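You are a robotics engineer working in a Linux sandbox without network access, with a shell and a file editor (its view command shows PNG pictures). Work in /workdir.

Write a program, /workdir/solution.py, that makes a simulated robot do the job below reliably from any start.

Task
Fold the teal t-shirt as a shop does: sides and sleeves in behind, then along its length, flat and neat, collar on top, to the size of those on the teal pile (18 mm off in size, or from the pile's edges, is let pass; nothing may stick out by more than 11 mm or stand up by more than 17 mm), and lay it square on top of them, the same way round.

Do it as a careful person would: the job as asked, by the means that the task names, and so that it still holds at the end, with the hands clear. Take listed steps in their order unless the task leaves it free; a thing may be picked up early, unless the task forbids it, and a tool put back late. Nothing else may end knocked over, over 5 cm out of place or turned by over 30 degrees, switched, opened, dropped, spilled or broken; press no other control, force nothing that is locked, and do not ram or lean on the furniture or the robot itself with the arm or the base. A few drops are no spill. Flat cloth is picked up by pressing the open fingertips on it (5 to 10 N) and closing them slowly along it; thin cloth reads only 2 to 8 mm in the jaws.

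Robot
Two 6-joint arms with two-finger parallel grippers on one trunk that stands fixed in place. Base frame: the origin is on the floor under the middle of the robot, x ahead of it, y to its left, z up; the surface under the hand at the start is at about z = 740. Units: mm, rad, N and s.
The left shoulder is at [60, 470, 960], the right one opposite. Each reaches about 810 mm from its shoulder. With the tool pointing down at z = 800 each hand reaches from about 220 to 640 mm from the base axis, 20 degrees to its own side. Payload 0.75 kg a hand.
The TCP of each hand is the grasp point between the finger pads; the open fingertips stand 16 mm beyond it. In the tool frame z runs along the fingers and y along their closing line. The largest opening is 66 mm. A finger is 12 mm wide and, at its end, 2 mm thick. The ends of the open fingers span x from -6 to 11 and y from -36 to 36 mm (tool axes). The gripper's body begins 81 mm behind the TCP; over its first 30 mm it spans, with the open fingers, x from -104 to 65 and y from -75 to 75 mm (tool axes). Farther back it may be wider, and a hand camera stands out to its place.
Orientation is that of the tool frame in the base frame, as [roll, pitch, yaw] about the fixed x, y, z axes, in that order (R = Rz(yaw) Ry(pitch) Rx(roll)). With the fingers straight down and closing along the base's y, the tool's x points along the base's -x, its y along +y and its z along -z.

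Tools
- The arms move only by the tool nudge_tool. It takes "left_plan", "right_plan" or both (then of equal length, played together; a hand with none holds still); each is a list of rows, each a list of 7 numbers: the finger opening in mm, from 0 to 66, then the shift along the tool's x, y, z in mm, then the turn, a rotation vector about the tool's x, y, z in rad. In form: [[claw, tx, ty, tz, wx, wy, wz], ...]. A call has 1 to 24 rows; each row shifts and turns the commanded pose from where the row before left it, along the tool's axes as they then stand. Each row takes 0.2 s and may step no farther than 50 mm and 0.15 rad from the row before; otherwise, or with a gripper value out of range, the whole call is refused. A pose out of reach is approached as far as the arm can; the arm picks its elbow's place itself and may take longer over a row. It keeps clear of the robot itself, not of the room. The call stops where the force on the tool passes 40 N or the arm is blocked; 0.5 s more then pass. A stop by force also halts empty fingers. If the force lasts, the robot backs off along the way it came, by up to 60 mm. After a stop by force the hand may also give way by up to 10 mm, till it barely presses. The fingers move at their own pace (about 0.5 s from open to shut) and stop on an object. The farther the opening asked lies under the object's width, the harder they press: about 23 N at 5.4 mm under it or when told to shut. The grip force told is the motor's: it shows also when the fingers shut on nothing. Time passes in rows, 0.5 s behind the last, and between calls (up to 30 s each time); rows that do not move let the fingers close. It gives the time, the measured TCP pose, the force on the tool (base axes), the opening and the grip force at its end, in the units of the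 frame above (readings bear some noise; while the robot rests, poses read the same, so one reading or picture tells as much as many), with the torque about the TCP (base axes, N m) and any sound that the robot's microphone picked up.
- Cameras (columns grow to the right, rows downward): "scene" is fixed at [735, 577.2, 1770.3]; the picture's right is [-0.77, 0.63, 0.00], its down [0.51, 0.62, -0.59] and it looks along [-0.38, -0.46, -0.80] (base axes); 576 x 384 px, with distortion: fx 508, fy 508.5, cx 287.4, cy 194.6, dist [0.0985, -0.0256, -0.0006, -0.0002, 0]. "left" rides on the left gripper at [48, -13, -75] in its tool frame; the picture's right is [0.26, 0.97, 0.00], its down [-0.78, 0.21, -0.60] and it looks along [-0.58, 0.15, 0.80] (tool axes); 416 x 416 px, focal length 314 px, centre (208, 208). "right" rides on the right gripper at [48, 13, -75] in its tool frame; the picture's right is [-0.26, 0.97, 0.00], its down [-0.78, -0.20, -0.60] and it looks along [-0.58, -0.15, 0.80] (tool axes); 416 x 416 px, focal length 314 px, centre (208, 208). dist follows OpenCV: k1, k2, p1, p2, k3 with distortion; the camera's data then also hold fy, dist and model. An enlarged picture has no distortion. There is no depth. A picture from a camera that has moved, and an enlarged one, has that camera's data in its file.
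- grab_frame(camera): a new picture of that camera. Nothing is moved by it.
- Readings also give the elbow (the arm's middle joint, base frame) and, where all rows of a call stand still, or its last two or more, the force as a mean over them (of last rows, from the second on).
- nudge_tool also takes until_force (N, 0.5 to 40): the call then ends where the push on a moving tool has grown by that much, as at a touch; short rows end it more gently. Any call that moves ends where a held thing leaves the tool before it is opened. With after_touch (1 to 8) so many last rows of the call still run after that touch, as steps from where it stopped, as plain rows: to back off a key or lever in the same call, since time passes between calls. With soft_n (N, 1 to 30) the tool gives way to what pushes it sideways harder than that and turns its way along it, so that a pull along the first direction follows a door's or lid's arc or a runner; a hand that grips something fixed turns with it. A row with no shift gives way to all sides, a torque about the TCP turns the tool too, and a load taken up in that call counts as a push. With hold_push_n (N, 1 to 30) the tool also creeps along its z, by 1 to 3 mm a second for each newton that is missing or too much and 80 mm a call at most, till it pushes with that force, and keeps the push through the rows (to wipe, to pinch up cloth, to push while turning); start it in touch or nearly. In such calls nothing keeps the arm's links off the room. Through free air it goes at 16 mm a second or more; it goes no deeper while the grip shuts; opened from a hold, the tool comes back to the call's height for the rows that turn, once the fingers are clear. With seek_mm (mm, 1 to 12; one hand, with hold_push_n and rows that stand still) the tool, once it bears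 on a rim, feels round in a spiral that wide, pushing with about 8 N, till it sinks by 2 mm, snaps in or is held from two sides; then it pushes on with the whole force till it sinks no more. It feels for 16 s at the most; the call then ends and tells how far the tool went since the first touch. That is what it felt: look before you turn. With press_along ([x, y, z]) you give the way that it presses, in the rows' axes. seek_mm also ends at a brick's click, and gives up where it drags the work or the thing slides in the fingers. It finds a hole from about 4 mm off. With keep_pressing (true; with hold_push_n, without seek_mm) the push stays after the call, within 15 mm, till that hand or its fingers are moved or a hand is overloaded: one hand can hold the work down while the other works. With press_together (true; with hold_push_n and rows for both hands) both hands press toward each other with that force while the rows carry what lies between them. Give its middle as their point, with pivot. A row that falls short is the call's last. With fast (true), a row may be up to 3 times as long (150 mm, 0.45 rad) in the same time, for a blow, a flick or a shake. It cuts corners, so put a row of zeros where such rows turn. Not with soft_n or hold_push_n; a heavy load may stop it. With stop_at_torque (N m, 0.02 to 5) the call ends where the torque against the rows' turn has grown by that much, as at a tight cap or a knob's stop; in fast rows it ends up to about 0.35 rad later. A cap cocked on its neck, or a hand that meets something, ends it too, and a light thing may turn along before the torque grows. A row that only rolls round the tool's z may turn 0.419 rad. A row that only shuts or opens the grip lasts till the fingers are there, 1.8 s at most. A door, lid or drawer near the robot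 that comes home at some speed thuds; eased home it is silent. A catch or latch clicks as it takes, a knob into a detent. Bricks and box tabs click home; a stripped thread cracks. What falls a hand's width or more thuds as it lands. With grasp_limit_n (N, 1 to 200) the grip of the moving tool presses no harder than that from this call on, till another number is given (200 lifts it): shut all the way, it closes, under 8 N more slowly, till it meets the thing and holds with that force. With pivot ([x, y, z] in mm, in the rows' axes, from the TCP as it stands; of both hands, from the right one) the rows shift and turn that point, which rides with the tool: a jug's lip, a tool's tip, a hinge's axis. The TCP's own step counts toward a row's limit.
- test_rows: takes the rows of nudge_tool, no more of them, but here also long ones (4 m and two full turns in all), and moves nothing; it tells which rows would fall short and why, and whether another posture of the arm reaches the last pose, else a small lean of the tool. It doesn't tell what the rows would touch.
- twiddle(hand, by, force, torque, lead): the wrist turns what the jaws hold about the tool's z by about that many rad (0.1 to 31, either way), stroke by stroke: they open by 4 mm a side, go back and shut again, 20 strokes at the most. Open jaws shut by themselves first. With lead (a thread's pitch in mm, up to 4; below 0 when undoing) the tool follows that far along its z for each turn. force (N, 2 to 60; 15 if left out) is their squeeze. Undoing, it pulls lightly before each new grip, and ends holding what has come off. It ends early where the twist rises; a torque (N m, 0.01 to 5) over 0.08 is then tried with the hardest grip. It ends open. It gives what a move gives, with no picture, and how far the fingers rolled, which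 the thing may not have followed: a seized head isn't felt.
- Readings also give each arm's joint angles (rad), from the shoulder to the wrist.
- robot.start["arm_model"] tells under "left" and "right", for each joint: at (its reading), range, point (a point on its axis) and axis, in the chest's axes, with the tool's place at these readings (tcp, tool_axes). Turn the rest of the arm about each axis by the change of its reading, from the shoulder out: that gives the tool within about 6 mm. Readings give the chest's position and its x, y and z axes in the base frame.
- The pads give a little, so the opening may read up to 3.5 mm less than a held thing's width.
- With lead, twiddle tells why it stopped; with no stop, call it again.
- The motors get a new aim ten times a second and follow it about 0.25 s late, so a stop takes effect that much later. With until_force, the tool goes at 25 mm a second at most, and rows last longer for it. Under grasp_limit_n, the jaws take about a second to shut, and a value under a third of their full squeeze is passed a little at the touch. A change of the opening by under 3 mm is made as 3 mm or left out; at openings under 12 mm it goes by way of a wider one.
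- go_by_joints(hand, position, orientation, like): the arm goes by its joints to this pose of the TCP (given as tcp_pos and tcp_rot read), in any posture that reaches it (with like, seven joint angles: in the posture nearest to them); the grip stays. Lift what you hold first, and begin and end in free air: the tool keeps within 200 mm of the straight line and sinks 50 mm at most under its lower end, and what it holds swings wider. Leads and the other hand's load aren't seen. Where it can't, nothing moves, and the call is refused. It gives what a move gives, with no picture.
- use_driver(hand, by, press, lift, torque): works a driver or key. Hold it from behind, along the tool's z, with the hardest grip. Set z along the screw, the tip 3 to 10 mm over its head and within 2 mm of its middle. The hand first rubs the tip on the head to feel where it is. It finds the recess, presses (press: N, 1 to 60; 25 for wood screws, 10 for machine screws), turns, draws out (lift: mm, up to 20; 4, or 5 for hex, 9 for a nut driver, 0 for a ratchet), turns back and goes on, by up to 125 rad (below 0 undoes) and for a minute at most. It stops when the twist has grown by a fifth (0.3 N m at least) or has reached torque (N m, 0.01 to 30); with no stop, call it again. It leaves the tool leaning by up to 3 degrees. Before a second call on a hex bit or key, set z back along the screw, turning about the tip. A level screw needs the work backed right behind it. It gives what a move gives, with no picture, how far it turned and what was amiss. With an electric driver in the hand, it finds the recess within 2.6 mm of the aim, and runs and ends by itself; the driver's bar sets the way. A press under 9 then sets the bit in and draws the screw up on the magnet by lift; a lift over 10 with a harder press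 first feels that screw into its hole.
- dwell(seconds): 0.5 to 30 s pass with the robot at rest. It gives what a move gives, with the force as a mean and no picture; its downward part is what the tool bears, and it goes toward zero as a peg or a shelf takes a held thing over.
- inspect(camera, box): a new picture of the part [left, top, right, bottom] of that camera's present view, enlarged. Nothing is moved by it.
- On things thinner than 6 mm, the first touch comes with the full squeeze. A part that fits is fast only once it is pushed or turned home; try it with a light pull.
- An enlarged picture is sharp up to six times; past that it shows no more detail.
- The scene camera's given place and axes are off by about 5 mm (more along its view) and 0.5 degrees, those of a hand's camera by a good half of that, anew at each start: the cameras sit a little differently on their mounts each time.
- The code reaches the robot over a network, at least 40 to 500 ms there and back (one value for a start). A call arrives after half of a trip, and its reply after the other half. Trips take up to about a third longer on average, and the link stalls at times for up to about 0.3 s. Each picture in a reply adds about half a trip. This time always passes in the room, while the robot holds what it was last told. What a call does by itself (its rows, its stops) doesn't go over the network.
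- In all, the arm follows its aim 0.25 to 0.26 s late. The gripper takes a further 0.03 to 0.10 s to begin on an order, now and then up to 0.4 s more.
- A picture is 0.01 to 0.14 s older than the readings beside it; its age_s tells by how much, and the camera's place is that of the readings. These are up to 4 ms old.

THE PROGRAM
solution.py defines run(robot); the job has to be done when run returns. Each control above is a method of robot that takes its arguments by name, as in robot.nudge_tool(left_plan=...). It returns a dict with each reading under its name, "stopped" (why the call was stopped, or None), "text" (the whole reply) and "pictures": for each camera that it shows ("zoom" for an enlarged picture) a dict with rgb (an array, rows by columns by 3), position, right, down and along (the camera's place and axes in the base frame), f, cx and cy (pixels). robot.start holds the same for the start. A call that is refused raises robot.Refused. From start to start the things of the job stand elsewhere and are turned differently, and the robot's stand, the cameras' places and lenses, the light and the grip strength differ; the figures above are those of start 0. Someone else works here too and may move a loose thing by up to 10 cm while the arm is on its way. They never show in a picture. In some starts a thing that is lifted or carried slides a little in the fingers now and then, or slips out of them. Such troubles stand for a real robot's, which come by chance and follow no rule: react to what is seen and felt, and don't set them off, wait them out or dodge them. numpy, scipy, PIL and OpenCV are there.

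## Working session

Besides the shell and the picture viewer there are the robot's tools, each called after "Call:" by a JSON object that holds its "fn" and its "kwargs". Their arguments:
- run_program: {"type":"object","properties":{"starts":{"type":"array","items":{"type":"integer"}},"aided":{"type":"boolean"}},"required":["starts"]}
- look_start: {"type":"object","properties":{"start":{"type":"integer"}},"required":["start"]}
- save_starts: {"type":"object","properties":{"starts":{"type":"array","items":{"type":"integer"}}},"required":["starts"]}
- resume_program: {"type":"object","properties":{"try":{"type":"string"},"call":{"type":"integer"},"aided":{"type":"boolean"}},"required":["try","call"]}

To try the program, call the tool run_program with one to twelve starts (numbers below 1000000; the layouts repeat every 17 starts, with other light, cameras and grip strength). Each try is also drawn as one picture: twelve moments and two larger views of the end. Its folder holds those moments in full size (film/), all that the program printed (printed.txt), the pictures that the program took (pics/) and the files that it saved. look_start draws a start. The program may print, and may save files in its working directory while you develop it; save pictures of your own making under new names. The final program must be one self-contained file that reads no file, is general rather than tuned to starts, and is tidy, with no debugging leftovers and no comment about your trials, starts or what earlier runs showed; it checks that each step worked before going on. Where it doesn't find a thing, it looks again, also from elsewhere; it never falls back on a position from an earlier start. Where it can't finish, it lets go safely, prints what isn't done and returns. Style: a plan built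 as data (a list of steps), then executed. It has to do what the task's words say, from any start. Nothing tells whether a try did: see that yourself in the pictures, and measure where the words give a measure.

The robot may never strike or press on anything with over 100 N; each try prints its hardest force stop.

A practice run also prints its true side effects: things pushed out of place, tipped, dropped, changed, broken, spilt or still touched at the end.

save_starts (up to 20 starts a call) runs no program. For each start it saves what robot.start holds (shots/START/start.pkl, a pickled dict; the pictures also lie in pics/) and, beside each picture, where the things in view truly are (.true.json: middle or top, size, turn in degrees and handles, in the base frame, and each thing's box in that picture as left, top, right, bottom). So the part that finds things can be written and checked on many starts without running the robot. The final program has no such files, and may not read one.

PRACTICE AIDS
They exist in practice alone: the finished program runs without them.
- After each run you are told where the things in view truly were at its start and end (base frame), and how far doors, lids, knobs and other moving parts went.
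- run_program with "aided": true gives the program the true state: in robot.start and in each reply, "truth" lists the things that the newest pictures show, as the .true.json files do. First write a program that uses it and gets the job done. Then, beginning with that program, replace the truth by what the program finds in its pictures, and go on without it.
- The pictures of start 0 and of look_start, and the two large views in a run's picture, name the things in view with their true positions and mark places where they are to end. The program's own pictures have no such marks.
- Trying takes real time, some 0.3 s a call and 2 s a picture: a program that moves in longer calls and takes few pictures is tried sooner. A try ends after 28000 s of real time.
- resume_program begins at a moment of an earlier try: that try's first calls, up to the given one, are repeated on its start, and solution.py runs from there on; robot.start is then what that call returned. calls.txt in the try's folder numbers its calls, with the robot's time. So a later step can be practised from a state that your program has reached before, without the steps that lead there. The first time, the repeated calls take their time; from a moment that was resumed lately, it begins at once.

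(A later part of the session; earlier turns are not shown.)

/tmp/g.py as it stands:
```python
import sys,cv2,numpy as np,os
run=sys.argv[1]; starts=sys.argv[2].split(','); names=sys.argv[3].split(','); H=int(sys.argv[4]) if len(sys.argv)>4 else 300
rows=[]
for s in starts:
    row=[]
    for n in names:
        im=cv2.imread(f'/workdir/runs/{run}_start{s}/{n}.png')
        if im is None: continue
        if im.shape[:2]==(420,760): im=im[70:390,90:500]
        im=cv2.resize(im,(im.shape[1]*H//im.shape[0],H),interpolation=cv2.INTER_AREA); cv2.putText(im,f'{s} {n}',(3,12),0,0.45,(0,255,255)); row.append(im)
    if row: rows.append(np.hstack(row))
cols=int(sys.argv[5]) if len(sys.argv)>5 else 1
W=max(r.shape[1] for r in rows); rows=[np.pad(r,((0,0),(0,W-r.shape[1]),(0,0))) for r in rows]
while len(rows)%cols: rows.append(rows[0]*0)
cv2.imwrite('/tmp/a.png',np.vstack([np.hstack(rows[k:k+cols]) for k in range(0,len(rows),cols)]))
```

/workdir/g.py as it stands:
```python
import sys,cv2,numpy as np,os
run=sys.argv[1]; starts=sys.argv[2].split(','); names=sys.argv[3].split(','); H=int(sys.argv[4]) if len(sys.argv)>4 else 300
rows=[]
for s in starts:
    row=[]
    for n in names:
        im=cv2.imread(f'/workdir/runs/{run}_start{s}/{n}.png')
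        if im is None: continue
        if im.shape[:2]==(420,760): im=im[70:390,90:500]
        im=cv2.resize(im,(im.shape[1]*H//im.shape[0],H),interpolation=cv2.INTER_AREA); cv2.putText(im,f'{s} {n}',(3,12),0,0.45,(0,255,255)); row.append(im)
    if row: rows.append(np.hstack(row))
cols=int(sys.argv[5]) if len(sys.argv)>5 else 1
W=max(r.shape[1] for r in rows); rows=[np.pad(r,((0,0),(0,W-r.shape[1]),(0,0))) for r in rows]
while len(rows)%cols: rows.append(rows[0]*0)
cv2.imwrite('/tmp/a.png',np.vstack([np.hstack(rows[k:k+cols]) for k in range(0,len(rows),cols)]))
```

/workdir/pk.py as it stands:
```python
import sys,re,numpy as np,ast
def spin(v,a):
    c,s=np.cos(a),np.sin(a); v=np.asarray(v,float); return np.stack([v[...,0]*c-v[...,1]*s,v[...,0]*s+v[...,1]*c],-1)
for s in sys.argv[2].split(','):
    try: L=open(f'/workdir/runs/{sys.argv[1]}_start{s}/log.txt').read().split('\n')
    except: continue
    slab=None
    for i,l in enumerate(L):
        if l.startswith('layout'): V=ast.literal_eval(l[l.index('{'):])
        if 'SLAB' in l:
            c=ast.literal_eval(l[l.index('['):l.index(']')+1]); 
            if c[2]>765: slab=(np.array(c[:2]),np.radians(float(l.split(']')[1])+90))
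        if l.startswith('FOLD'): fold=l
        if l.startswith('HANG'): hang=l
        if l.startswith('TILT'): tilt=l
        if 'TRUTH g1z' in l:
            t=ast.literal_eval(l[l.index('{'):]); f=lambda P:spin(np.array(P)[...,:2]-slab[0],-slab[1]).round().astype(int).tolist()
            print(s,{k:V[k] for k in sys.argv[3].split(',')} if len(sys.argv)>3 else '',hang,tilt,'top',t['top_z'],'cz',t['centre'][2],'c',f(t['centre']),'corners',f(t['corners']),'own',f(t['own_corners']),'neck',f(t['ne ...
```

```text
truly, at the start (base frame, mm): teal t-shirt middle [353.0, -45.0, 766.0], its own corners (two of the hem, then the upper outer ends) [[293.0, -43.0, 746.0], [337.0, -12.0, 742.0], [348.0, -80.0, 741.0], [413.0, 88.0, 747.0]], the middle of its top edge [405.0, -27.0, 742.0], 20% lying open; blue card box right front ear middle [232.0, 261.0, 741.0], turned to -0.0 degrees (shut 90.0, open 0.0); blue card box right side middle [333.0, 261.0, 741.0], turned to 0.0 degrees (shut 90.0, open 0.0); blue card box right back ear middle [432.0, 261.0, 741.0], turned to 0.0 degrees (shut 90.0, open 0.0); blue card box front wall middle [234.0, 380.0, 741.0], turned to -0.0 degrees (shut 90.0, open 0.0); blue card box wall top middle [208.0, 380.0, 741.0], turned to -0.0 degrees (shut 90.0, open 0.0); blue card box middle [333.0, 380.0, 741.0], turned -90.0 degrees; blue card box inner wall middle [183.0, 380.0, 741.0], turned to 0.0 degrees (shut 90.0, open 0.0)
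truly, at the end (base frame, mm): teal t-shirt middle [398.0, -632.0, 795.0], its own corners (two of the hem, then the upper outer ends) [[472.0, -642.0, 790.0], [423.0, -720.0, 783.0], [439.0, -645.0, 794.0], [454.0, -638.0, 786.0]], the middle of its top edge [495.0, -713.0, 778.0], 28% lying open; blue card box middle [333.0, 380.0, 741.0], turned -90.0 degrees; blue card box right side middle [333.0, 261.0, 742.0], turned to 0.1 degrees (shut 90.0, open 0.0); blue card box front wall middle [234.0, 380.0, 741.0], turned to -0.0 degrees (shut 90.0, open 0.0); blue card box right front ear middle [232.0, 261.0, 742.0], turned to -0.0 degrees (shut 90.0, open 0.0); blue card box wall top middle [208.0, 380.0, 741.0], turned to 0.0 degrees (shut 90.0, open 0.0); blue card box inner wall middle [183.0, 380.0, 741.0], turned to 0.0 degrees (shut 90.0, open 0.0); folded teal t-shirt middle [402.0, -623.0, 771.0], turned -118.0 degrees; folded teal t-shirt middle [409.0, -620.0, 750.0], turned -119.0 degrees
truly, parts that move: blue card box right front ear turns from 90 (shut) to 0 (open) degrees: -0 at the start, -0 to -0 on the way, -0 at the end; blue card box right side turns from 90 (shut) to 0 (open) degrees: 0 at the start, 0 to 0.1 on the way, 0.1 at the end; blue card box right back ear turns from 90 (shut) to 0 (open) degrees: 0 at the start, 0 to 0.1 on the way, 0.1 at the end; blue card box front wall turns from 90 (shut) to 0 (open) degrees: -0 at the start, -0 to -0 on the way, -0 at the end; blue card box wall top turns from 90 (shut) to 0 (open) degrees: -0 at the start, -0 to -0 on the way, 0 at the end; blue card box inner wall turns from 90 (shut) to 0 (open) degrees: 0 at the start, 0 to 0 on the way, 0 at the end; blue card box back wall turns from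 90 (shut) to 0 (open) degrees: -0 at the start, -0 to -0 on the way, 0 at the end; blue card box right lid wing turns from 90 (shut) to 0 (open) degrees: 0 at the start, 0 to 0 on the way, 0 at the end

start 39: the program ran to its end; ended at 587 s after 272 calls; force stops 0; side effects: none; picture: runs/023_start39/film.png
truly, at the start (base frame, mm): teal t-shirt middle [439.0, -118.0, 766.0], its own corners (two of the hem, then the upper outer ends) [[381.0, -133.0, 746.0], [413.0, -90.0, 742.0], [444.0, -152.0, 741.0], [457.0, 27.0, 747.0]], the middle of its top edge [483.0, -85.0, 742.0], 20% lying open; blue card box right side middle [383.0, 211.0, 741.0], turned to 0.0 degrees (shut 90.0, open 0.0); blue card box right front ear middle [282.0, 211.0, 741.0], turned to -0.0 degrees (shut 90.0, open 0.0); blue card box right back ear middle [482.0, 211.0, 741.0], turned to 0.0 degrees (shut 90.0, open 0.0); blue card box middle [383.0, 330.0, 741.0], turned -90.0 degrees; blue card box front wall middle [284.0, 330.0, 741.0], turned to -0.0 degrees (shut 90.0, open 0.0); blue card box wall top middle [258.0, 330.0, 741.0], turned to -0.0 degrees (shut 90.0, open 0.0); blue card box inner wall middle [233.0, 330.0, 741.0], turned to 0.0 degrees (shut 90.0, open 0.0); blue card box right lid wing middle [579.0, 221.0, 741.0], turned to 0.0 degrees (shut 90.0, open 0.0); blue card box back wall middle [483.0, 330.0, 741.0], turned to -0.0 degrees (shut 90.0, open 0.0); blue card box lid middle [577.0, 330.0, 741.0], turned to 0.0 degrees (shut 90.0, open 0.0)
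truly, at the end (base frame, mm): teal t-shirt middle [374.0, 122.0, 773.0], its own corners (two of the hem, then the upper outer ends) [[382.0, 221.0, 745.0], [309.0, 105.0, 742.0], [388.0, 159.0, 741.0], [392.0, 195.0, 746.0]], the middle of its top edge [426.0, 211.0, 748.0], 17% lying open; blue card box middle [383.0, 330.0, 741.0], turned -90.0 degrees; blue card box front wall middle [284.0, 330.0, 741.0], turned to -0.0 degrees (shut 90.0, open 0.0); blue card box wall top middle [258.0, 330.0, 742.0], turned to 0.0 degrees (shut 90.0, open 0.0); blue card box inner wall middle [233.0, 330.0, 742.0], turned to -0.0 degrees (shut 90.0, open 0.0); blue card box left side middle [383.0, 449.0, 742.0], turned to 0.1 degrees (shut 90.0, open 0.0); blue card box left front ear middle [281.0, 449.0, 742.0], turned to -0.0 degrees (shut 90.0, open 0.0); blue card box right side middle [383.0, 211.0, 742.0], turned to 0.0 degrees (shut 90.0, open 0.0); blue card box back wall middle [482.0, 330.0, 742.0], turned to 0.0 degrees (shut 90.0, open 0.0); blue card box right front ear middle [281.0, 211.0, 742.0], turned to -0.0 degrees (shut 90.0, open 0.0); blue card box left back ear middle [482.0, 449.0, 742.0], turned to 0.1 degrees (shut 90.0, open 0.0); blue card box right back ear middle [482.0, 211.0, 742.0], turned to 0.1 degrees (shut 90.0, open 0.0); memory stick pack middle [370.0, 535.0, 748.0], turned -6.0 degrees; cased cassette middle [500.0, 521.0, 775.0], turned 0.0 degrees; badge tin middle [270.0, 535.0, 749.0], turned -78.0 degrees; blue card box lid middle [576.0, 330.0, 742.0], turned to -0.0 degrees (shut 90.0, open 0.0)
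truly, parts that move: blue card box right side turns from 90 (shut) to 0 (open) degrees: 0 at the start, 0 to 0.1 on the way, 0 at the end; blue card box right front ear turns from 90 (shut) to 0 (open) degrees: -0 at the start, -0 to -0 on the way, -0 at the end; blue card box right back ear turns from 90 (shut) to 0 (open) degrees: 0 at the start, 0 to 0.1 on the way, 0.1 at the end; blue card box front wall turns from 90 (shut) to 0 (open) degrees: -0 at the start, -0 to -0 on the way, -0 at the end; blue card box wall top turns from 90 (shut) to 0 (open) degrees: -0 at the start, -0 to -0 on the way, 0 at the end; blue card box inner wall turns from 90 (shut) to 0 (open) degrees: 0 at the start, 0 to 0 on the way, -0 at the end; blue card box right lid wing turns from 90 (shut) to 0 (open) degrees: 0 at the start, 0 to 0.1 on the way, 0.1 at the end; blue card box back wall turns from 90 (shut) to 0 (open) degrees: -0 at the start, -0.1 to -0 on the way, 0 at the end
tuck in the first side and sleeve: the first side is not tucked in well
check the folded shirt: test of the start over

start 41: the program ran to its end; ended at 361 s after 157 calls; force stops 0; side effects: none; picture: runs/023_start41/film.png
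truly, at the start (base frame, mm): teal t-shirt middle [523.0, 88.0, 766.0], its own corners (two of the hem, then the upper outer ends) [[463.0, 86.0, 746.0], [504.0, 121.0, 742.0], [520.0, 53.0, 741.0], [572.0, 225.0, 747.0]], the middle of its top edge [574.0, 110.0, 742.0], 20% lying open; blue card box right side middle [433.0, 411.0, 741.0], turned to 0.0 degrees (shut 90.0, open 0.0); blue card box right front ear middle [331.0, 411.0, 741.0], turned to -0.0 degrees (shut 90.0, open 0.0); blue card box right back ear middle [532.0, 411.0, 741.0], turned to 0.0 degrees (shut 90.0, open 0.0); blue card box middle [433.0, 530.0, 741.0], turned -90.0 degrees; blue card box front wall middle [334.0, 530.0, 741.0], turned to -0.0 degrees (shut 90.0, open 0.0); blue card box wall top middle [308.0, 530.0, 741.0], turned to -0.0 degrees (shut 90.0, open 0.0); blue card box inner wall middle [283.0, 530.0, 741.0], turned to 0.0 degrees (shut 90.0, open 0.0); blue card box back wall middle [532.0, 530.0, 741.0], turned to -0.0 degrees (shut 90.0, open 0.0); blue card box right lid wing middle [629.0, 421.0, 741.0], turned to 0.0 degrees (shut 90.0, open 0.0)
truly, at the end (base frame, mm): teal t-shirt middle [391.0, -414.0, 797.0], its own corners (two of the hem, then the upper outer ends) [[514.0, -385.0, 786.0], [447.0, -535.0, 785.0], [462.0, -440.0, 788.0], [444.0, -410.0, 786.0]], the middle of its top edge [497.0, -454.0, 783.0], 28% lying open; folded teal t-shirt middle [395.0, -411.0, 771.0], turned -107.0 degrees; blue card box right front ear middle [331.0, 411.0, 741.0], turned to -0.0 degrees (shut 90.0, open 0.0); folded teal t-shirt middle [406.0, -412.0, 750.0], turned -108.0 degrees; blue card box right side middle [433.0, 411.0, 741.0], turned to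 0.0 degrees (shut 90.0, open 0.0); blue card box right back ear middle [532.0, 411.0, 741.0], turned to 0.0 degrees (shut 90.0, open 0.0); blue card box front wall middle [334.0, 530.0, 741.0], turned to -0.0 degrees (shut 90.0, open 0.0); blue card box wall top middle [308.0, 530.0, 741.0], turned to -0.0 degrees (shut 90.0, open 0.0); blue card box inner wall middle [283.0, 530.0, 741.0], turned to 0.0 degrees (shut 90.0, open 0.0); blue card box middle [433.0, 530.0, 741.0], turned -90.0 degrees; blue card box back wall middle [532.0, 530.0, 741.0], turned to -0.0 degrees (shut 90.0, open 0.0); blue card box right lid wing middle [629.0, 421.0, 741.0], turned to 0.0 degrees (shut 90.0, open 0.0); blue card box left front ear middle [331.0, 649.0, 741.0], turned to -0.0 degrees (shut 90.0, open 0.0)
truly, parts that move: blue card box right side turns from 90 (shut) to 0 (open) degrees: 0 at the start, 0 to 0 on the way, 0 at the end; blue card box right front ear turns from 90 (shut) to 0 (open) degrees: -0 at the start, -0 to -0 on the way, -0 at the end; blue card box right back ear turns from 90 (shut) to 0 (open) degrees: 0 at the start, 0 to 0 on the way, 0 at the end; blue card box front wall turns from 90 (shut) to 0 (open) degrees: -0 at the start, -0 to -0 on the way, -0 at the end; blue card box wall top turns from 90 (shut) to 0 (open) degrees: -0 at the start, -0 to -0 on the way, -0 at the end; blue card box inner wall turns from 90 (shut) to 0 (open) degrees: 0 at the start, 0 to 0 on the way, 0 at the end; blue card box back wall turns from 90 (shut) to 0 (open) degrees: -0 at the start, -0 to -0 on the way, -0 at the end; blue card box right lid wing turns from 90 (shut) to 0 (open) degrees: 0 at the start, 0 to 0 on the way, 0 at the end

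start 42: the program ran to its end; ended at 501 s after 192 calls; force stops 0; side effects: none; picture: runs/023_start42/film.png
truly, at the start (base frame, mm): teal t-shirt middle [456.0, 96.0, 766.0], its own corners (two of the hem, then the upper outer ends) [[402.0, 71.0, 746.0], [426.0, 119.0, 742.0], [468.0, 63.0, 741.0], [447.0, 242.0, 747.0]], the middle of its top edge [494.0, 136.0, 742.0], 20% lying open; blue card box right front ear middle [332.0, 311.0, 741.0], turned to -0.0 degrees (shut 90.0, open 0.0); blue card box right side middle [433.0, 311.0, 741.0], turned to 0.0 degrees (shut 90.0, open 0.0); blue card box right back ear middle [532.0, 311.0, 741.0], turned to 0.0 degrees (shut 90.0, open 0.0); blue card box front wall middle [334.0, 430.0, 741.0], turned to -0.0 degrees (shut 90.0, open 0.0); blue card box middle [433.0, 430.0, 741.0], turned -90.0 degrees; blue card box wall top middle [308.0, 430.0, 741.0], turned to -0.0 degrees (shut 90.0, open 0.0); blue card box inner wall middle [283.0, 430.0, 741.0], turned to 0.0 degrees (shut 90.0, open 0.0); blue card box right lid wing middle [629.0, 321.0, 741.0], turned to 0.0 degrees (shut 90.0, open 0.0); blue card box back wall middle [533.0, 430.0, 741.0], turned to -0.0 degrees (shut 90.0, open 0.0); blue card box lid middle [627.0, 430.0, 741.0], turned to 0.0 degrees (shut 90.0, open 0.0)
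truly, at the end (base frame, mm): teal t-shirt middle [482.0, -503.0, 794.0], its own corners (two of the hem, then the upper outer ends) [[618.0, -451.0, 788.0], [570.0, -583.0, 789.0], [530.0, -509.0, 790.0], [543.0, -492.0, 790.0]], the middle of its top edge [593.0, -544.0, 782.0], 28% lying open; folded teal t-shirt middle [482.0, -502.0, 771.0], turned -105.0 degrees; folded teal t-shirt middle [488.0, -512.0, 750.0], turned -106.0 degrees
truly, parts that move: blue card box right front ear turns from 90 (shut) to 0 (open) degrees: -0 at the start, -0 to -0 on the way, -0 at the end; blue card box right side turns from 90 (shut) to 0 (open) degrees: 0 at the start, 0 to 0 on the way, 0 at the end; blue card box right back ear turns from 90 (shut) to 0 (open) degrees: 0 at the start, 0 to 0.1 on the way, 0.1 at the end; blue card box front wall turns from 90 (shut) to 0 (open) degrees: -0 at the start, -0 to -0 on the way, 0 at the end; blue card box wall top turns from 90 (shut) to 0 (open) degrees: -0 at the start, -0 to -0 on the way, -0 at the end; blue card box inner wall turns from 90 (shut) to 0 (open) degrees: 0 at the start, 0 to 0 on the way, -0 at the end; blue card box right lid wing turns from 90 (shut) to 0 (open) degrees: 0 at the start, 0 to 0 on the way, 0 at the end; blue card box back wall turns from 90 (shut) to 0 (open) degrees: -0 at the start, -0 to 0.1 on the way, 0.1 at the end

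start 44: the program ran to its end; ended at 438 s after 204 calls; force stops 0; side effects: none; picture: runs/023_start44/film.png
truly, at the start (base frame, mm): teal t-shirt middle [534.0, 77.0, 766.0], its own corners (two of the hem, then the upper outer ends) [[475.0, 72.0, 746.0], [514.0, 108.0, 742.0], [533.0, 42.0, 741.0], [577.0, 216.0, 747.0]], the middle of its top edge [584.0, 101.0, 742.0], 20% lying open; blue card box right front ear middle [382.0, 411.0, 741.0], turned to -0.0 degrees (shut 90.0, open 0.0); blue card box right side middle [483.0, 411.0, 741.0], turned to 0.0 degrees (shut 90.0, open 0.0); blue card box inner wall middle [333.0, 530.0, 741.0], turned to 0.0 degrees (shut 90.0, open 0.0); blue card box wall top middle [358.0, 530.0, 741.0], turned to -0.0 degrees (shut 90.0, open 0.0); blue card box front wall middle [384.0, 530.0, 741.0], turned to -0.0 degrees (shut 90.0, open 0.0)
truly, at the end (base frame, mm): teal t-shirt middle [373.0, 93.0, 765.0], its own corners (two of the hem, then the upper outer ends) [[297.0, 61.0, 742.0], [360.0, -21.0, 741.0], [362.0, 100.0, 741.0], [376.0, 139.0, 741.0]], the middle of its top edge [394.0, 229.0, 742.0], 22% lying open; blue card box right front ear middle [382.0, 411.0, 741.0], turned to -0.0 degrees (shut 90.0, open 0.0); blue card box right side middle [483.0, 411.0, 741.0], turned to 0.0 degrees (shut 90.0, open 0.0); folded teal t-shirt middle [510.0, -448.0, 771.0], turned -78.0 degrees; folded teal t-shirt middle [526.0, -446.0, 750.0], turned -78.0 degrees; blue card box wall top middle [358.0, 530.0, 741.0], turned to -0.0 degrees (shut 90.0, open 0.0); blue card box front wall middle [384.0, 530.0, 741.0], turned to -0.0 degrees (shut 90.0, open 0.0); blue card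 box inner wall middle [333.0, 530.0, 741.0], turned to 0.0 degrees (shut 90.0, open 0.0); blue card box right back ear middle [582.0, 411.0, 741.0], turned to 0.0 degrees (shut 90.0, open 0.0); blue card box middle [483.0, 530.0, 741.0], turned -90.0 degrees; blue card box back wall middle [583.0, 530.0, 741.0], turned to -0.0 degrees (shut 90.0, open 0.0)
truly, parts that move: blue card box right front ear turns from 90 (shut) to 0 (open) degrees: -0 at the start, -0 to -0 on the way, -0 at the end; blue card box right side turns from 90 (shut) to 0 (open) degrees: 0 at the start, 0 to 0 on the way, 0 at the end; blue card box inner wall turns from 90 (shut) to 0 (open) degrees: 0 at the start, 0 to 0 on the way, 0 at the end; blue card box wall top turns from 90 (shut) to 0 (open) degrees: -0 at the start, -0 to -0 on the way, -0 at the end; blue card box front wall turns from 90 (shut) to 0 (open) degrees: -0 at the start, -0 to -0 on the way, -0 at the end; blue card box right back ear turns from 90 (shut) to 0 (open) degrees: 0 at the start, 0 to 0 on the way, 0 at the end; blue card box right lid wing turns from 90 (shut) to 0 (open) degrees: 0 at the start, 0 to 0 on the way, 0 at the end; blue card box back wall turns from 90 (shut) to 0 (open) degrees: -0 at the start, -0 to -0 on the way, -0 at the end
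check the folded shirt: test of the start over

start 45: the program ran to its end; ended at 369 s after 176 calls; force stops 0; side effects: none; picture: runs/023_start45/film.png
truly, at the start (base frame, mm): teal t-shirt middle [432.0, 64.0, 766.0], its own corners (two of the hem, then the upper outer ends) [[372.0, 61.0, 746.0], [413.0, 96.0, 742.0], [429.0, 29.0, 741.0], [481.0, 201.0, 747.0]], the middle of its top edge [482.0, 86.0, 742.0], 20% lying open; blue card box right front ear middle [332.0, 361.0, 741.0], turned to -0.0 degrees (shut 90.0, open 0.0); blue card box right side middle [433.0, 361.0, 741.0], turned to 0.0 degrees (shut 90.0, open 0.0); blue card box front wall middle [334.0, 480.0, 741.0], turned to -0.0 degrees (shut 90.0, open 0.0); blue card box wall top middle [308.0, 480.0, 741.0], turned to -0.0 degrees (shut 90.0, open 0.0); blue card box inner wall middle [283.0, 480.0, 741.0], turned to 0.0 degrees (shut 90.0, open 0.0); folded teal t-shirt middle [449.0, -387.0, 771.0], turned -114.0 degrees; blue card box right back ear middle [532.0, 361.0, 741.0], turned to 0.0 degrees (shut 90.0, open 0.0); blue card box middle [433.0, 480.0, 741.0], turned -90.0 degrees; folded teal t-shirt middle [459.0, -383.0, 750.0], turned -116.0 degrees
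truly, at the end (base frame, mm): teal t-shirt middle [438.0, -385.0, 795.0], its own corners (two of the hem, then the upper outer ends) [[545.0, -359.0, 786.0], [506.0, -495.0, 798.0], [495.0, -404.0, 788.0], [484.0, -421.0, 790.0]], the middle of its top edge [544.0, -428.0, 783.0], 28% lying open; folded teal t-shirt middle [450.0, -387.0, 771.0], turned -106.0 degrees; blue card box right front ear middle [332.0, 361.0, 742.0], turned to 0.1 degrees (shut 90.0, open 0.0); folded teal t-shirt middle [454.0, -396.0, 750.0], turned -108.0 degrees; blue card box inner wall middle [283.0, 480.0, 742.0], turned to -0.0 degrees (shut 90.0, open 0.0)
truly, parts that move: blue card box right front ear turns from 90 (shut) to 0 (open) degrees: -0 at the start, -0 to 0.1 on the way, 0.1 at the end; blue card box right side turns from 90 (shut) to 0 (open) degrees: 0 at the start, 0 to 0 on the way, -0 at the end; blue card box front wall turns from 90 (shut) to 0 (open) degrees: -0 at the start, -0 to 0.1 on the way, 0.1 at the end; blue card box wall top turns from 90 (shut) to 0 (open) degrees: -0 at the start, -0 to -0 on the way, 0 at the end; blue card box inner wall turns from 90 (shut) to 0 (open) degrees: 0 at the start, 0 to 0 on the way, -0 at the end; blue card box right back ear turns from 90 (shut) to 0 (open) degrees: 0 at the start, 0 to 0.4 on the way, 0.4 at the end; blue card box back wall turns from 90 (shut) to 0 (open) degrees: -0 at the start, -0 to -0 on the way, 0 at the end; blue card box right lid wing turns from 90 (shut) to 0 (open) degrees: 0 at the start, 0 to 0 on the way, 0 at the end

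start 46: the program ran to its end; ended at 436 s after 219 calls; force stops 4, the hardest at 48 N; side effects: set box was pushed out of place; picture: runs/023_start46/film.png
truly, at the start (base frame, mm): teal t-shirt middle [552.0, 118.0, 766.0], its own corners (two of the hem, then the upper outer ends) [[508.0, 78.0, 746.0], [517.0, 131.0, 742.0], [573.0, 90.0, 741.0], [502.0, 255.0, 747.0]], the middle of its top edge [577.0, 168.0, 742.0], 20% lying open; blue card box right side middle [433.0, 361.0, 741.0], turned to 0.0 degrees (shut 90.0, open 0.0); blue card box right back ear middle [532.0, 361.0, 741.0], turned to 0.0 degrees (shut 90.0, open 0.0); blue card box middle [433.0, 480.0, 741.0], turned -90.0 degrees; blue card box back wall middle [532.0, 480.0, 741.0], turned to -0.0 degrees (shut 90.0, open 0.0); blue card box right front ear middle [331.0, 361.0, 741.0], turned to -0.0 degrees (shut 90.0, open 0.0); blue card box right lid wing middle [629.0, 371.0, 741.0], turned to 0.0 degrees (shut 90.0, open 0.0); blue card box front wall middle [334.0, 480.0, 741.0], turned to -0.0 degrees (shut 90.0, open 0.0); blue card box wall top middle [308.0, 480.0, 741.0], turned to -0.0 degrees (shut 90.0, open 0.0); blue card box lid middle [626.0, 480.0, 741.0], turned to 0.0 degrees (shut 90.0, open 0.0); blue card box inner wall middle [283.0, 480.0, 741.0], turned to 0.0 degrees (shut 90.0, open 0.0); blue card box left side middle [433.0, 599.0, 741.0], turned to 0.0 degrees (shut 90.0, open 0.0); blue card box left back ear middle [532.0, 599.0, 741.0], turned to 0.0 degrees (shut 90.0, open 0.0); blue card box left front ear middle [331.0, 599.0, 741.0], turned to -0.0 degrees (shut 90.0, open 0.0); blue card box lid flap middle [716.0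, 480.0, 741.0], turned to 0.0 degrees (shut 90.0, open 0.0); blue card box left lid wing middle [629.0, 589.0, 741.0], turned to 0.0 degrees (shut 90.0, open 0.0)
truly, at the end (base frame, mm): teal t-shirt middle [553.0, -499.0, 794.0], its own corners (two of the hem, then the upper outer ends) [[638.0, -386.0, 778.0], [674.0, -554.0, 792.0], [623.0, -498.0, 790.0], [618.0, -439.0, 790.0]], the middle of its top edge [669.0, -510.0, 784.0], 28% lying open; blue card box right front ear middle [456.0, -396.0, 778.0], turned to -0.9 degrees (shut 90.0, open 0.0); blue card box inner wall middle [395.0, -284.0, 760.0], turned to 1.3 degrees (shut 90.0, open 0.0); blue card box wall top middle [420.0, -282.0, 759.0], turned to 1.3 degrees (shut 90.0, open 0.0); blue card box front wall middle [445.0, -279.0, 759.0], turned to 0.7 degrees (shut 90.0, open 0.0); blue card box right side middle [557.0, -384.0, 781.0], turned to 10.3 degrees (shut 90.0, open 0.0); blue card box middle [544.0, -268.0, 761.0], turned -84.0 degrees; blue card box left front ear middle [430.0, -162.0, 744.0], turned to 1.2 degrees (shut 90.0, open 0.0); folded teal t-shirt middle [546.0, -504.0, 771.0], turned -81.0 degrees; folded teal t-shirt middle [544.0, -492.0, 750.0], turned -81.0 degrees; blue card box left side middle [531.0, -150.0, 745.0], turned to 0.9 degrees (shut 90.0, open 0.0); blue card box right back ear middle [655.0, -373.0, 782.0], turned to -0.7 degrees (shut 90.0, open 0.0); blue card box back wall middle [643.0, -256.0, 762.0], turned to -1.5 degrees (shut 90.0, open 0.0)
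truly, parts that move: blue card box right side turns from 90 (shut) to 0 (open) degrees: 0 at the start, -1 to 25.4 on the way, 10.3 at the end; blue card box right back ear turns from 90 (shut) to 0 (open) degrees: 0 at the start, -5.5 to 2.4 on the way, -0.7 at the end; blue card box back wall turns from 90 (shut) to 0 (open) degrees: -0 at the start, -2.5 to 0.2 on the way, -1.5 at the end; blue card box right front ear turns from 90 (shut) to 0 (open) degrees: -0 at the start, -1.3 to 3.4 on the way, -0.9 at the end; blue card box right lid wing turns from 90 (shut) to 0 (open) degrees: 0 at the start, 0 to 0.2 on the way, 0.2 at the end; blue card box front wall turns from 90 (shut) to 0 (open) degrees: -0 at the start, -0.7 to 8.3 on the way, 0.7 at the end; blue card box wall top turns from 90 (shut) to 0 (open) degrees: -0 at the start, -0 to 1.8 on the way, 1.3 at the end; blue card box lid turns from 90 (shut) to 0 (open) degrees: 0 at the start, -1.9 to 0.7 on the way, -1.4 at the end
while sliding the pile: stopped in row 8 (right hand): the force on the tool passed its limit at 40 N (the readings are from after the stop); the commanded pose is now the measured one

start 48: the program ran to its end; ended at 483 s after 192 calls; force stops 0; side effects: none; picture: runs/023_start48/film.png
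truly, at the start (base frame, mm): teal t-shirt middle [473.0, 42.0, 766.0], its own corners (two of the hem, then the upper outer ends) [[428.0, 3.0, 746.0], [438.0, 55.0, 742.0], [493.0, 13.0, 741.0], [425.0, 180.0, 747.0]], the middle of its top edge [499.0, 91.0, 742.0], 20% lying open; blue card box right side middle [383.0, 311.0, 741.0], turned to 0.0 degrees (shut 90.0, open 0.0); blue card box right front ear middle [282.0, 311.0, 741.0], turned to -0.0 degrees (shut 90.0, open 0.0); blue card box right back ear middle [482.0, 311.0, 741.0], turned to 0.0 degrees (shut 90.0, open 0.0); blue card box right lid wing middle [579.0, 321.0, 741.0], turned to 0.0 degrees (shut 90.0, open 0.0); blue card box middle [383.0, 430.0, 741.0], turned -90.0 degrees; blue card box lid middle [577.0, 430.0, 741.0], turned to 0.0 degrees (shut 90.0, open 0.0); blue card box lid flap middle [666.0, 430.0, 741.0], turned to 0.0 degrees (shut 90.0, open 0.0)
truly, at the end (base frame, mm): teal t-shirt middle [390.0, 120.0, 764.0], its own corners (two of the hem, then the upper outer ends) [[454.0, 222.0, 746.0], [272.0, 99.0, 742.0], [373.0, 117.0, 741.0], [414.0, 168.0, 756.0]], the middle of its top edge [489.0, 214.0, 748.0], 20% lying open; blue card box right side middle [383.0, 311.0, 742.0], turned to 0.1 degrees (shut 90.0, open 0.0); blue card box middle [383.0, 430.0, 741.0], turned -90.0 degrees; blue card box right back ear middle [482.0, 311.0, 742.0], turned to 0.1 degrees (shut 90.0, open 0.0); blue card box back wall middle [483.0, 430.0, 742.0], turned to 0.0 degrees (shut 90.0, open 0.0); blue card box right lid wing middle [579.0, 321.0, 742.0], turned to 0.0 degrees (shut 90.0, open 0.0); blue card box lid middle [577.0, 430.0, 742.0], turned to -0.0 degrees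 (shut 90.0, open 0.0); folded teal t-shirt middle [509.0, -550.0, 771.0], turned -111.0 degrees; folded teal t-shirt middle [514.0, -554.0, 750.0], turned -111.0 degrees; blue card box lid flap middle [666.0, 430.0, 741.0], turned to 0.0 degrees (shut 90.0, open 0.0)
truly, parts that move: blue card box right side turns from 90 (shut) to 0 (open) degrees: 0 at the start, 0 to 0.1 on the way, 0.1 at the end; blue card box right front ear turns from 90 (shut) to 0 (open) degrees: -0 at the start, -0 to -0 on the way, -0 at the end; blue card box right back ear turns from 90 (shut) to 0 (open) degrees: 0 at the start, 0 to 0.1 on the way, 0.1 at the end; blue card box right lid wing turns from 90 (shut) to 0 (open) degrees: 0 at the start, 0 to 0 on the way, 0 at the end; blue card box lid turns from 90 (shut) to 0 (open) degrees: 0 at the start, 0 to 0 on the way, -0 at the end; blue card box lid flap turns from 90 (shut) to 0 (open) degrees: 0 at the start, 0 to 0 on the way, 0 at the end; blue card box front wall turns from 90 (shut) to 0 (open) degrees: -0 at the start, -0 to -0 on the way, -0 at the end; blue card box inner wall turns from 90 (shut) to 0 (open) degrees: 0 at the start, 0 to 0 on the way, -0 at the end
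check the folded shirt: test of the start over

start 50: the program ran to its end; ended at 249 s after 116 calls; force stops 0; side effects: set box was pushed out of place; picture: runs/023_start50/film.png
truly, at the start (base frame, mm): teal t-shirt middle [544.0, 92.0, 766.0], its own corners (two of the hem, then the upper outer ends) [[484.0, 89.0, 746.0], [525.0, 124.0, 742.0], [542.0, 57.0, 741.0], [592.0, 230.0, 747.0]], the middle of its top edge [594.0, 114.0, 742.0], 20% lying open; blue card box right side middle [433.0, 361.0, 741.0], turned to 0.0 degrees (shut 90.0, open 0.0); blue card box right front ear middle [332.0, 361.0, 741.0], turned to -0.0 degrees (shut 90.0, open 0.0); blue card box right back ear middle [532.0, 361.0, 741.0], turned to 0.0 degrees (shut 90.0, open 0.0); blue card box middle [433.0, 480.0, 741.0], turned -90.0 degrees; blue card box front wall middle [334.0, 480.0, 741.0], turned to -0.0 degrees (shut 90.0, open 0.0); blue card box wall top middle [308.0, 480.0, 741.0], turned to -0.0 degrees (shut 90.0, open 0.0); blue card box inner wall middle [283.0, 480.0, 741.0], turned to 0.0 degrees (shut 90.0, open 0.0); blue card box back wall middle [533.0, 480.0, 741.0], turned to -0.0 degrees (shut 90.0, open 0.0); blue card box right lid wing middle [629.0, 371.0, 741.0], turned to 0.0 degrees (shut 90.0, open 0.0); blue card box left side middle [433.0, 599.0, 741.0], turned to 0.0 degrees (shut 90.0, open 0.0); blue card box lid middle [627.0, 480.0, 741.0], turned to 0.0 degrees (shut 90.0, open 0.0); blue card box left back ear middle [532.0, 599.0, 741.0], turned to 0.0 degrees (shut 90.0, open 0.0)
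truly, at the end (base frame, mm): teal t-shirt middle [396.0, 95.0, 751.0], its own corners (two of the hem, then the upper outer ends) [[384.0, 332.0, 747.0], [378.0, 346.0, 741.0], [496.0, -6.0, 743.0], [478.0, -34.0, 744.0]], the middle of its top edge [436.0, -113.0, 742.0], 39% lying open; blue card box right lid wing middle [499.0, 268.0, 748.0], turned to 0.3 degrees (shut 90.0, open 0.0); blue card box lid middle [557.0, 360.0, 745.0], turned to 0.8 degrees (shut 90.0, open 0.0); blue card box back wall middle [479.0, 412.0, 745.0], turned to -0.8 degrees (shut 90.0, open 0.0); blue card box lid flap middle [632.0, 310.0, 745.0], turned to 0.3 degrees (shut 90.0, open 0.0); blue card box right side middle [330.0, 369.0, 750.0], turned to 2.0 degrees (shut 90.0, open 0.0)
truly, parts that move: blue card box right side turns from 90 (shut) to 0 (open) degrees: 0 at the start, -0.2 to 4.5 on the way, 2 at the end; blue card box right front ear turns from 90 (shut) to 0 (open) degrees: -0 at the start, -0 to 1.4 on the way, 1.1 at the end; blue card box right back ear turns from 90 (shut) to 0 (open) degrees: 0 at the start, -0.1 to 3.2 on the way, -0.1 at the end; blue card box front wall turns from 90 (shut) to 0 (open) degrees: -0 at the start, -0.4 to 1.1 on the way, -0.2 at the end; blue card box wall top turns from 90 (shut) to 0 (open) degrees: -0 at the start, -0 to 0.5 on the way, 0.4 at the end; blue card box inner wall turns from 90 (shut) to 0 (open) degrees: 0 at the start, 0 to 0.4 on the way, 0.4 at the end; blue card box back wall turns from 90 (shut) to 0 (open) degrees: -0 at the start, -1.8 to -0 on the way, -0.8 at the end; blue card box right lid wing turns from 90 (shut) to 0 (open) degrees: 0 at the start, 0 to 0.3 on the way, 0.3 at the end
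tuck in the second side and sleeve: the second side is not tucked in well
```

```bash
cd /workdir; S=34,35,36,37,39,41,42,44,45,46,48,50; python3 pk.py 023 $S widths,keep,lw,lpush; for s in ${S//,/ }; do echo == $s; grep -E "^(M4|M5|F0|F1|FOLD|PACKET|FETCHED|TROUBLE|CRASH)" runs/023_start$s/log.txt; done; python3 g.py 023 34,37,39,41,42,44,45,46,48 g1,g1z,sl 300 2
```

```text
34 {'widths': (190, 181), 'keep': 0, 'lw': 48.0, 'lpush': 9.0} HANG 236 TILT -0.25 top 826.0 cz 798.0 c [-4, -3] corners [[-118, 75], [-112, -85], [92, -112], [82, 119]] own [[101, 56], [94, -97], [46, 7], [64, -15]] neck [112, 1]
37 {'widths': (186, 174), 'keep': 1, 'lw': 48.0, 'lpush': 9.0} HANG 236 TILT 0.0 top 825.0 cz 798.0 c [-4, -8] corners [[-112, 82], [-110, -86], [96, -125], [111, 90]] own [[65, 21], [63, -75], [40, -2], [52, 12]] neck [116, -36]
39 {'widths': (190, 181), 'keep': 0, 'lw': 48.0, 'lpush': 12.0} HANG 236 TILT -0.05 top 817.0 cz 795.0 c [-1, -5] corners [[-111, 86], [-120, -78], [84, -135], [105, 107]] own [[107, 48], [101, -99], [58, -1], [68, -29]] neck [110, -29]
41 {'widths': (186, 174), 'keep': 0, 'lw': 48.0, 'lpush': 12.0} HANG 236 TILT 0.15 top 821.0 cz 797.0 c [-3, -5] corners [[-114, 84], [-117, -74], [86, -122], [111, 90]] own [[106, 60], [85, -104], [73, -8], [47, 14]] neck [109, -12]
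42 {'widths': (190, 181), 'keep': 1, 'lw': 48.0, 'lpush': 12.0} HANG 236 TILT 0.0 top 821.0 cz 796.0 c [-2, 0] corners [[-111, 89], [-111, -91], [100, -112], [109, 103]] own [[116, 82], [104, -52], [49, 5], [56, 25]] neck [113, -10]
44 {'widths': (186, 174), 'keep': 1, 'lw': 48.0, 'lpush': 12.0} HANG 236 TILT -0.1 top 826.0 cz 797.0 c [-5, 3] corners [[-112, 86], [-117, -79], [91, -112], [104, 101]] own [[104, 72], [97, -55], [43, 13], [43, 32]] neck [103, -1]
45 {'widths': (190, 181), 'keep': 0, 'lw': 56.0, 'lpush': 9.0} HANG 236 TILT 0.05 top 819.0 cz 796.0 c [-12, -1] corners [[-124, 89], [-123, -72], [75, -120], [103, 98]] own [[84, 54], [84, -88], [49, -4], [43, -23]] neck [102, -13]
46 {'widths': (186, 174), 'keep': 0, 'lw': 56.0, 'lpush': 9.0} HANG 236 TILT 0.05 top 823.0 cz 796.0 c [-3, -1] corners [[-117, 87], [-113, -70], [76, -129], [91, 103]] own [[105, 78], [110, -65], [67, -7], [69, 48]] neck [110, -21]
48 {'widths': (190, 181), 'keep': 1, 'lw': 56.0, 'lpush': 9.0} HANG 236 TILT -0.15 top 827.0 cz 797.0 c [-10, -1] corners [[-119, 84], [-113, -89], [90, -118], [101, 100]] own [[80, 24], [97, -46], [26, 13], [30, 27]] neck [110, -8]
== 34
M4 346 133856.0 [286. 172.] [ 290. -174.]
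M5 [258.  33.] [ 0.997 -0.076] [349. 348. 346. 349. 351. 351. 352.] 472 [309.  -9.]
F0 [287. 113.] [-0.174  0.985] [ 2.  1.  1. -0.  0. -1.  0. -0. -1. -1. -0. -0.  0.  0.  1.  0.  0.  1. -1. -4.] [264. 264. 264. 266. 265. 266. 268. 268. 266.] [-257.  227.] [-94. -86.]
F1 [ 421. -126.] [-0.147  0.989] [182. 180. 180. 180. 177. 176. 175. 177. 178. 181. 185. 189. 190. 191. 191. 194. 196.] [  0. 484.] [166.   1.]
FETCHED [ 380.58 -242.89    0.35] [ 388.   -245.74    0.22] 12
FOLD skew -0.03 length 245 end [ 284. -277.]
PACKET g1 [ 380.58 -242.89    0.35] len [-124.  115.] edges [ -87.  -99. -106. -111. -116. -118. -115.] [ 90.  96. 103. 108. 115. 123. 114.] emblem [-45.  -2.]
PACKET g2 [ 380.58 -242.89    0.35] len [-124.  120.] edges [ -91.  -97. -106. -111. -116. -118. -115.] [ 90.  97. 104. 108. 117. 124. 114.] emblem [-42.  -1.]
== 35
M4 338 121316.0 [286. 160.] [ 284. -178.]
TROUBLE lay it flat by its hem stopped in row 20 (left hand): the held thing left the tool; the commanded pose is now the measured one
TROUBLE take the shirt by a corner the shirt lies out of reach
TROUBLE take the shirt by a corner the shirt lies out of reach
== 36
M4 338 117208.0 [298. 170.] [ 296. -168.]
M5 [244.  30.] [ 0.997 -0.072] [349. 348. 347. 349. 349. 349. 349.] 476 None
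TROUBLE lay it flat by its hem the shirt lies face down
TROUBLE take both sleeves a hand fell short of its aim
== 37
M4 336 123628.0 [298. 186.] [ 280. -150.]
M5 [241.  29.] [ 0.996 -0.087] [348. 345. 345. 345. 347. 348. 347.] 484 [319.   2.]
F0 [288. 113.] [-0.188  0.982] [ 4.  2.  1.  1. -1. -1. -1. -1. -2. -2.  0.  1.  1.  1.  1.  1. -0.  0. -1. -4.] [257. 258. 259. 258. 260. 259. 261. 260. 257.] [-258.  218.] [-98. -80.]
F1 [ 430. -122.] [-0.181  0.984] [178. 177. 173. 172. 170. 170. 171. 171. 170. 173. 174. 174. 174. 175. 176. 179. 181.] [ -0. 475.] [163.   4.]
FETCHED [ 389.44 -251.08    0.3 ] [ 388.   -246.02    0.22] 8
FOLD skew -0.026 length 245 end [ 291. -280.]
PACKET g1 [ 389.44 -251.08    0.3 ] len [-123.  121.] edges [ -87.  -96. -103. -108. -112. -118. -120.] [ 90.  95.  97.  98. 100. 102.  95.] emblem [-31. -14.]
PACKET g2 [ 389.44 -251.08    0.3 ] len [-119.  125.] edges [ -89.  -98. -105. -109. -112. -116. -119.] [ 90.  94.  96.  99. 100. 102.  95.] emblem [-23. -15.]
== 39
M4 344 121668.0 [286. 166.] [ 294. -178.]
M5 [254.  27.] [ 0.997 -0.083] [351. 349. 351. 350. 353. 351. 351.] 475 [310.   4.]
F0 [294. 114.] [-0.179  0.984] [ 4.  2.  2. -1. -1. -2. -0. -1. -1. -1.  0.  1.  1. -1. -2.  0.  1.  1.  2.  3.] [283. 287. 287. 287. 288. 285. 280. 270. 220.] [-258.  221.] [-93. -89.]
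TROUBLE tuck in the first side and sleeve the first side is not tucked in well
M4 320 125544.0 [278. 142.] [ 292. -178.]
M5 [249.  33.] [ 0.999 -0.053] [340. 341. 342. 344. 348. 349. 346.] 471 [305.   1.]
F0 [289. 114.] [-0.171  0.985] [ 2.  3.  3. -0. -1. -1. -2. -2. -2. -3.  0.  1.  2.  2. -0.  2. -0. -0. -2. -1.] [271. 271. 271. 269. 272. 269. 268. 264. 264.] [-260.  218.] [-98. -88.]
F1 [ 433. -126.] [-0.184  0.983] [188. 188. 187. 186. 183. 182. 182. 183. 181. 185. 185. 183. 180. 181. 181. 181. 182.] [ -0. 481.] [166.  -1.]
FETCHED [ 381.51 -262.91    0.25] [ 388.   -250.3     0.22] 13
FOLD skew -0.031 length 243 end [ 282. -285.]
PACKET g1 [ 381.51 -262.91    0.25] len [-121.  123.] edges [ -90. -100. -107. -113. -119. -126. -127.] [ 92.  98. 103. 109. 114. 117. 119.] emblem [-41.  -3.]
TROUBLE check the folded shirt test of the start over
== 41
M4 344 133772.0 [280. 178.] [ 276. -166.]
M5 [246.  30.] [ 0.999 -0.048] [348. 344. 346. 346. 348. 348. 346.] 477 [316.   3.]
F0 [283. 113.] [-0.171  0.985] [ 1.  2.  1.  0. -1. -1. -0. -1. -1. -1. -0. -1. -1. -1. -0.  1.  1.  2.  1.  1.] [258. 258. 257. 258. 258. 258. 258. 256. 255.] [-260.  217.] [-100.  -91.]
F1 [ 416. -128.] [-0.156  0.988] [167. 170. 173. 173. 174. 172. 174. 174. 174. 176. 179. 183. 183. 186. 187. 189. 191.] [ -0. 480.] [164.  -7.]
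FETCHED [ 388.9  -255.66    0.22] [ 388.   -248.21    0.22] 7
FOLD skew -0.043 length 245 end [ 288. -273.]
PACKET g1 [ 388.9  -255.66    0.22] len [-122.  116.] edges [ -89.  -94. -102. -109. -114. -116. -113.] [ 92. 100. 108. 112. 114. 119. 111.] emblem [-39.   5.]
== 42
M4 346 135884.0 [264. 162.] [ 274. -184.]
M5 [249.  34.] [ 0.998 -0.055] [353. 352. 351. 351. 353. 353. 353.] 479 [319.  -1.]
F0 [287. 113.] [-0.167  0.986] [ 1.  1. -0. -1.  1. -0.  1. -0.  0.  0. -1. -2. -1. -1. -1.  0.  1.  2.  1. -1.] [261. 262. 261. 262. 263. 263. 263. 262. 260.] [-264.  208.] [-108.  -88.]
F1 [ 424. -132.] [-0.145  0.989] [176. 179. 181. 184. 183. 184. 184. 186. 189. 189. 189. 190. 191. 190. 192. 193. 192.] [  0. 476.] [159.  -0.]
FETCHED [ 383.25 -261.      0.23] [ 388.   -252.46    0.22] 9
FOLD skew -0.019 length 243 end [ 284. -281.]
PACKET g1 [ 383.25 -261.      0.23] len [-121.  119.] edges [ -90.  -94.  -99. -103. -107. -110. -110.] [ 96.  99. 106. 110. 114. 117. 112.] emblem [-33.  -2.]
PACKET g2 [ 383.25 -261.      0.23] len [-120.  123.] edges [ -93.  -94. -100. -103. -107. -110. -110.] [ 96. 100. 106. 110. 114. 117. 112.] emblem [-29.  -2.]
== 44
M4 352 133536.0 [266. 180.] [ 260. -172.]
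M5 [254.  39.] [ 0.994 -0.107] [350. 348. 350. 348. 348. 350. 352.] 481 [318.   3.]
F0 [289. 114.] [-0.187  0.982] [ 3.  1. -1.  0. -1.  0. -1. -1. -1. -0. -0. -1. -1. -1. -1.  1.  1.  2. -0. -1.] [265. 264. 264. 265. 266. 266. 266. 264. 263.] [-254.  226.] [-93. -90.]
F1 [ 428. -119.] [-0.169  0.986] [176. 176. 176. 181. 173. 173. 173. 176. 178. 180. 181. 182. 185. 189. 191. 192. 191.] [ -0. 480.] [164.  -3.]
FETCHED [ 388.99 -244.46    0.35] [ 388.   -241.68    0.22] 10
FOLD skew -0.041 length 243 end [ 292. -275.]
PACKET g1 [ 388.99 -244.46    0.35] len [-124.  114.] edges [ -88.  -93.  -96.  -98. -104. -109. -108.] [ 95. 101. 107. 112. 116. 120. 111.] emblem [-43.   2.]
TROUBLE check the folded shirt test of the start over
== 45
M4 326 123380.0 [278. 204.] [ 274. -122.]
M5 [246.  29.] [ 0.995 -0.098] [350. 350. 351. 350. 349. 350. 348.] 464 [303.   1.]
F0 [289. 114.] [-0.169  0.986] [ 2.  0.  1.  1.  0. -0. -1. -1. -1. -1. -0. -1. -1. -0. -0. -1.  0.  2.  3.  3.] [260. 260. 262. 262. 260. 261. 262. 263. 263.] [-244.  234.] [-81. -91.]
F1 [ 425. -111.] [-0.164  0.986] [184. 183. 182. 183. 180. 179. 179. 180. 181. 183. 185. 185. 187. 187. 189. 191. 193.] [  0. 478.] [165.  -6.]
FETCHED [ 382.74 -237.57    0.21] [ 388.   -232.26    0.22] 7
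FOLD skew 0.01 length 242 end [ 283. -255.]
PACKET g1 [ 382.74 -237.57    0.21] len [-130.  111.] edges [ -92. -100. -102. -105. -107. -110. -100.] [ 98. 106. 110. 114. 114. 114. 112.] emblem [-49.  -1.]
== 46
M4 336 119640.0 [298. 170.] [ 288. -166.]
M5 [253.  32.] [ 0.995 -0.102] [348. 348. 350. 350. 351. 352. 350.] 476 [313.  -1.]
F0 [290. 114.] [-0.184  0.983] [ 3.  3.  1.  1. -1. -1. -1. -2. -2. -2. -1. -1. -0. -0.  0.  1.  1.  2.  3.  2.] [263. 263. 263. 263. 263. 265. 266. 266. 265.] [-256.  222.] [-93. -89.]
F1 [ 424. -122.] [-0.138  0.99 ] [178. 176. 177. 176. 169. 167. 167. 166. 169. 170. 170. 170. 171. 170. 170. 170. 170.] [ -0. 477.] [165.  -7.]
FETCHED [ 396.11 -243.94    0.32] [ 388.   -241.76    0.22] 11
FOLD skew -0.005 length 244 end [ 298. -274.]
PACKET g1 [ 396.11 -243.94    0.32] len [-125.  119.] edges [ -87.  -92. -100. -108. -115. -120. -104.] [ 91.  96.  99. 106. 109. 112. 111.] emblem [-45.   1.]
PACKET g2 [ 396.11 -243.94    0.32] len [-123.  121.] edges [ -87.  -93. -100. -108. -115. -118. -106.] [ 91.  94.  99. 108. 111. 114. 112.] emblem [-41.   1.]
== 48
M4 338 118256.0 [298. 174.] [ 284. -164.]
M5 [250.  30.] [ 0.997 -0.074] [348. 345. 345. 349. 349. 351. 351.] 472 [310.   1.]
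F0 [294. 114.] [-0.177  0.984] [ 2.  2.  1.  1. -0. -0. -1. -1. -1. -1. -1. -1. -1. -0.  0.  1.  1.  2.  2.  0.] [262. 262. 262. 263. 263. 263. 262. 262. 258.] [-254.  225.] [-90. -88.]
F1 [ 434. -119.] [-0.168  0.986] [183. 180. 188. 181. 181. 181. 183. 185. 186. 187. 187. 187. 189. 189. 192. 194. 194.] [  0. 478.] [166.   1.]
FETCHED [ 387.6  -241.22    0.34] [ 388.   -242.02    0.22] 9
FOLD skew -0.002 length 244 end [ 291. -274.]
PACKET g1 [ 387.6  -241.22    0.34] len [-126.  117.] edges [ -88.  -93.  -98. -103. -107. -110. -110.] [ 90.  94.  96. 100. 102. 102. 103.] emblem [-42.  -4.]
TROUBLE check the folded shirt test of the start over
== 50
M4 346 129576.0 [290. 178.] [ 288. -168.]
M5 [256.  31.] [ 0.997 -0.077] [351. 351. 351. 353. 353. 353. 353.] 470 [307.   1.]
F0 [294. 114.] [-0.169  0.986] [ 3.  2.  1. -0. -0. -2. -0. -1. -1. -1. -1. -0.  0. -1. -0.  0.  1.  1.  1.  1.] [260. 260. 258. 257. 257. 257. 257. 257. 254.] [-254.  225.] [-93. -82.]
F1 [ 426. -122.] [-0.136  0.991] [171. 162. 173. 169. 152. 134. 133. 132. 135. 138. 140. 140. 141. 141. 146. 144. 142.] [ -0. 472.] [166.   3.]
TROUBLE tuck in the second side and sleeve the second side is not tucked in well
```

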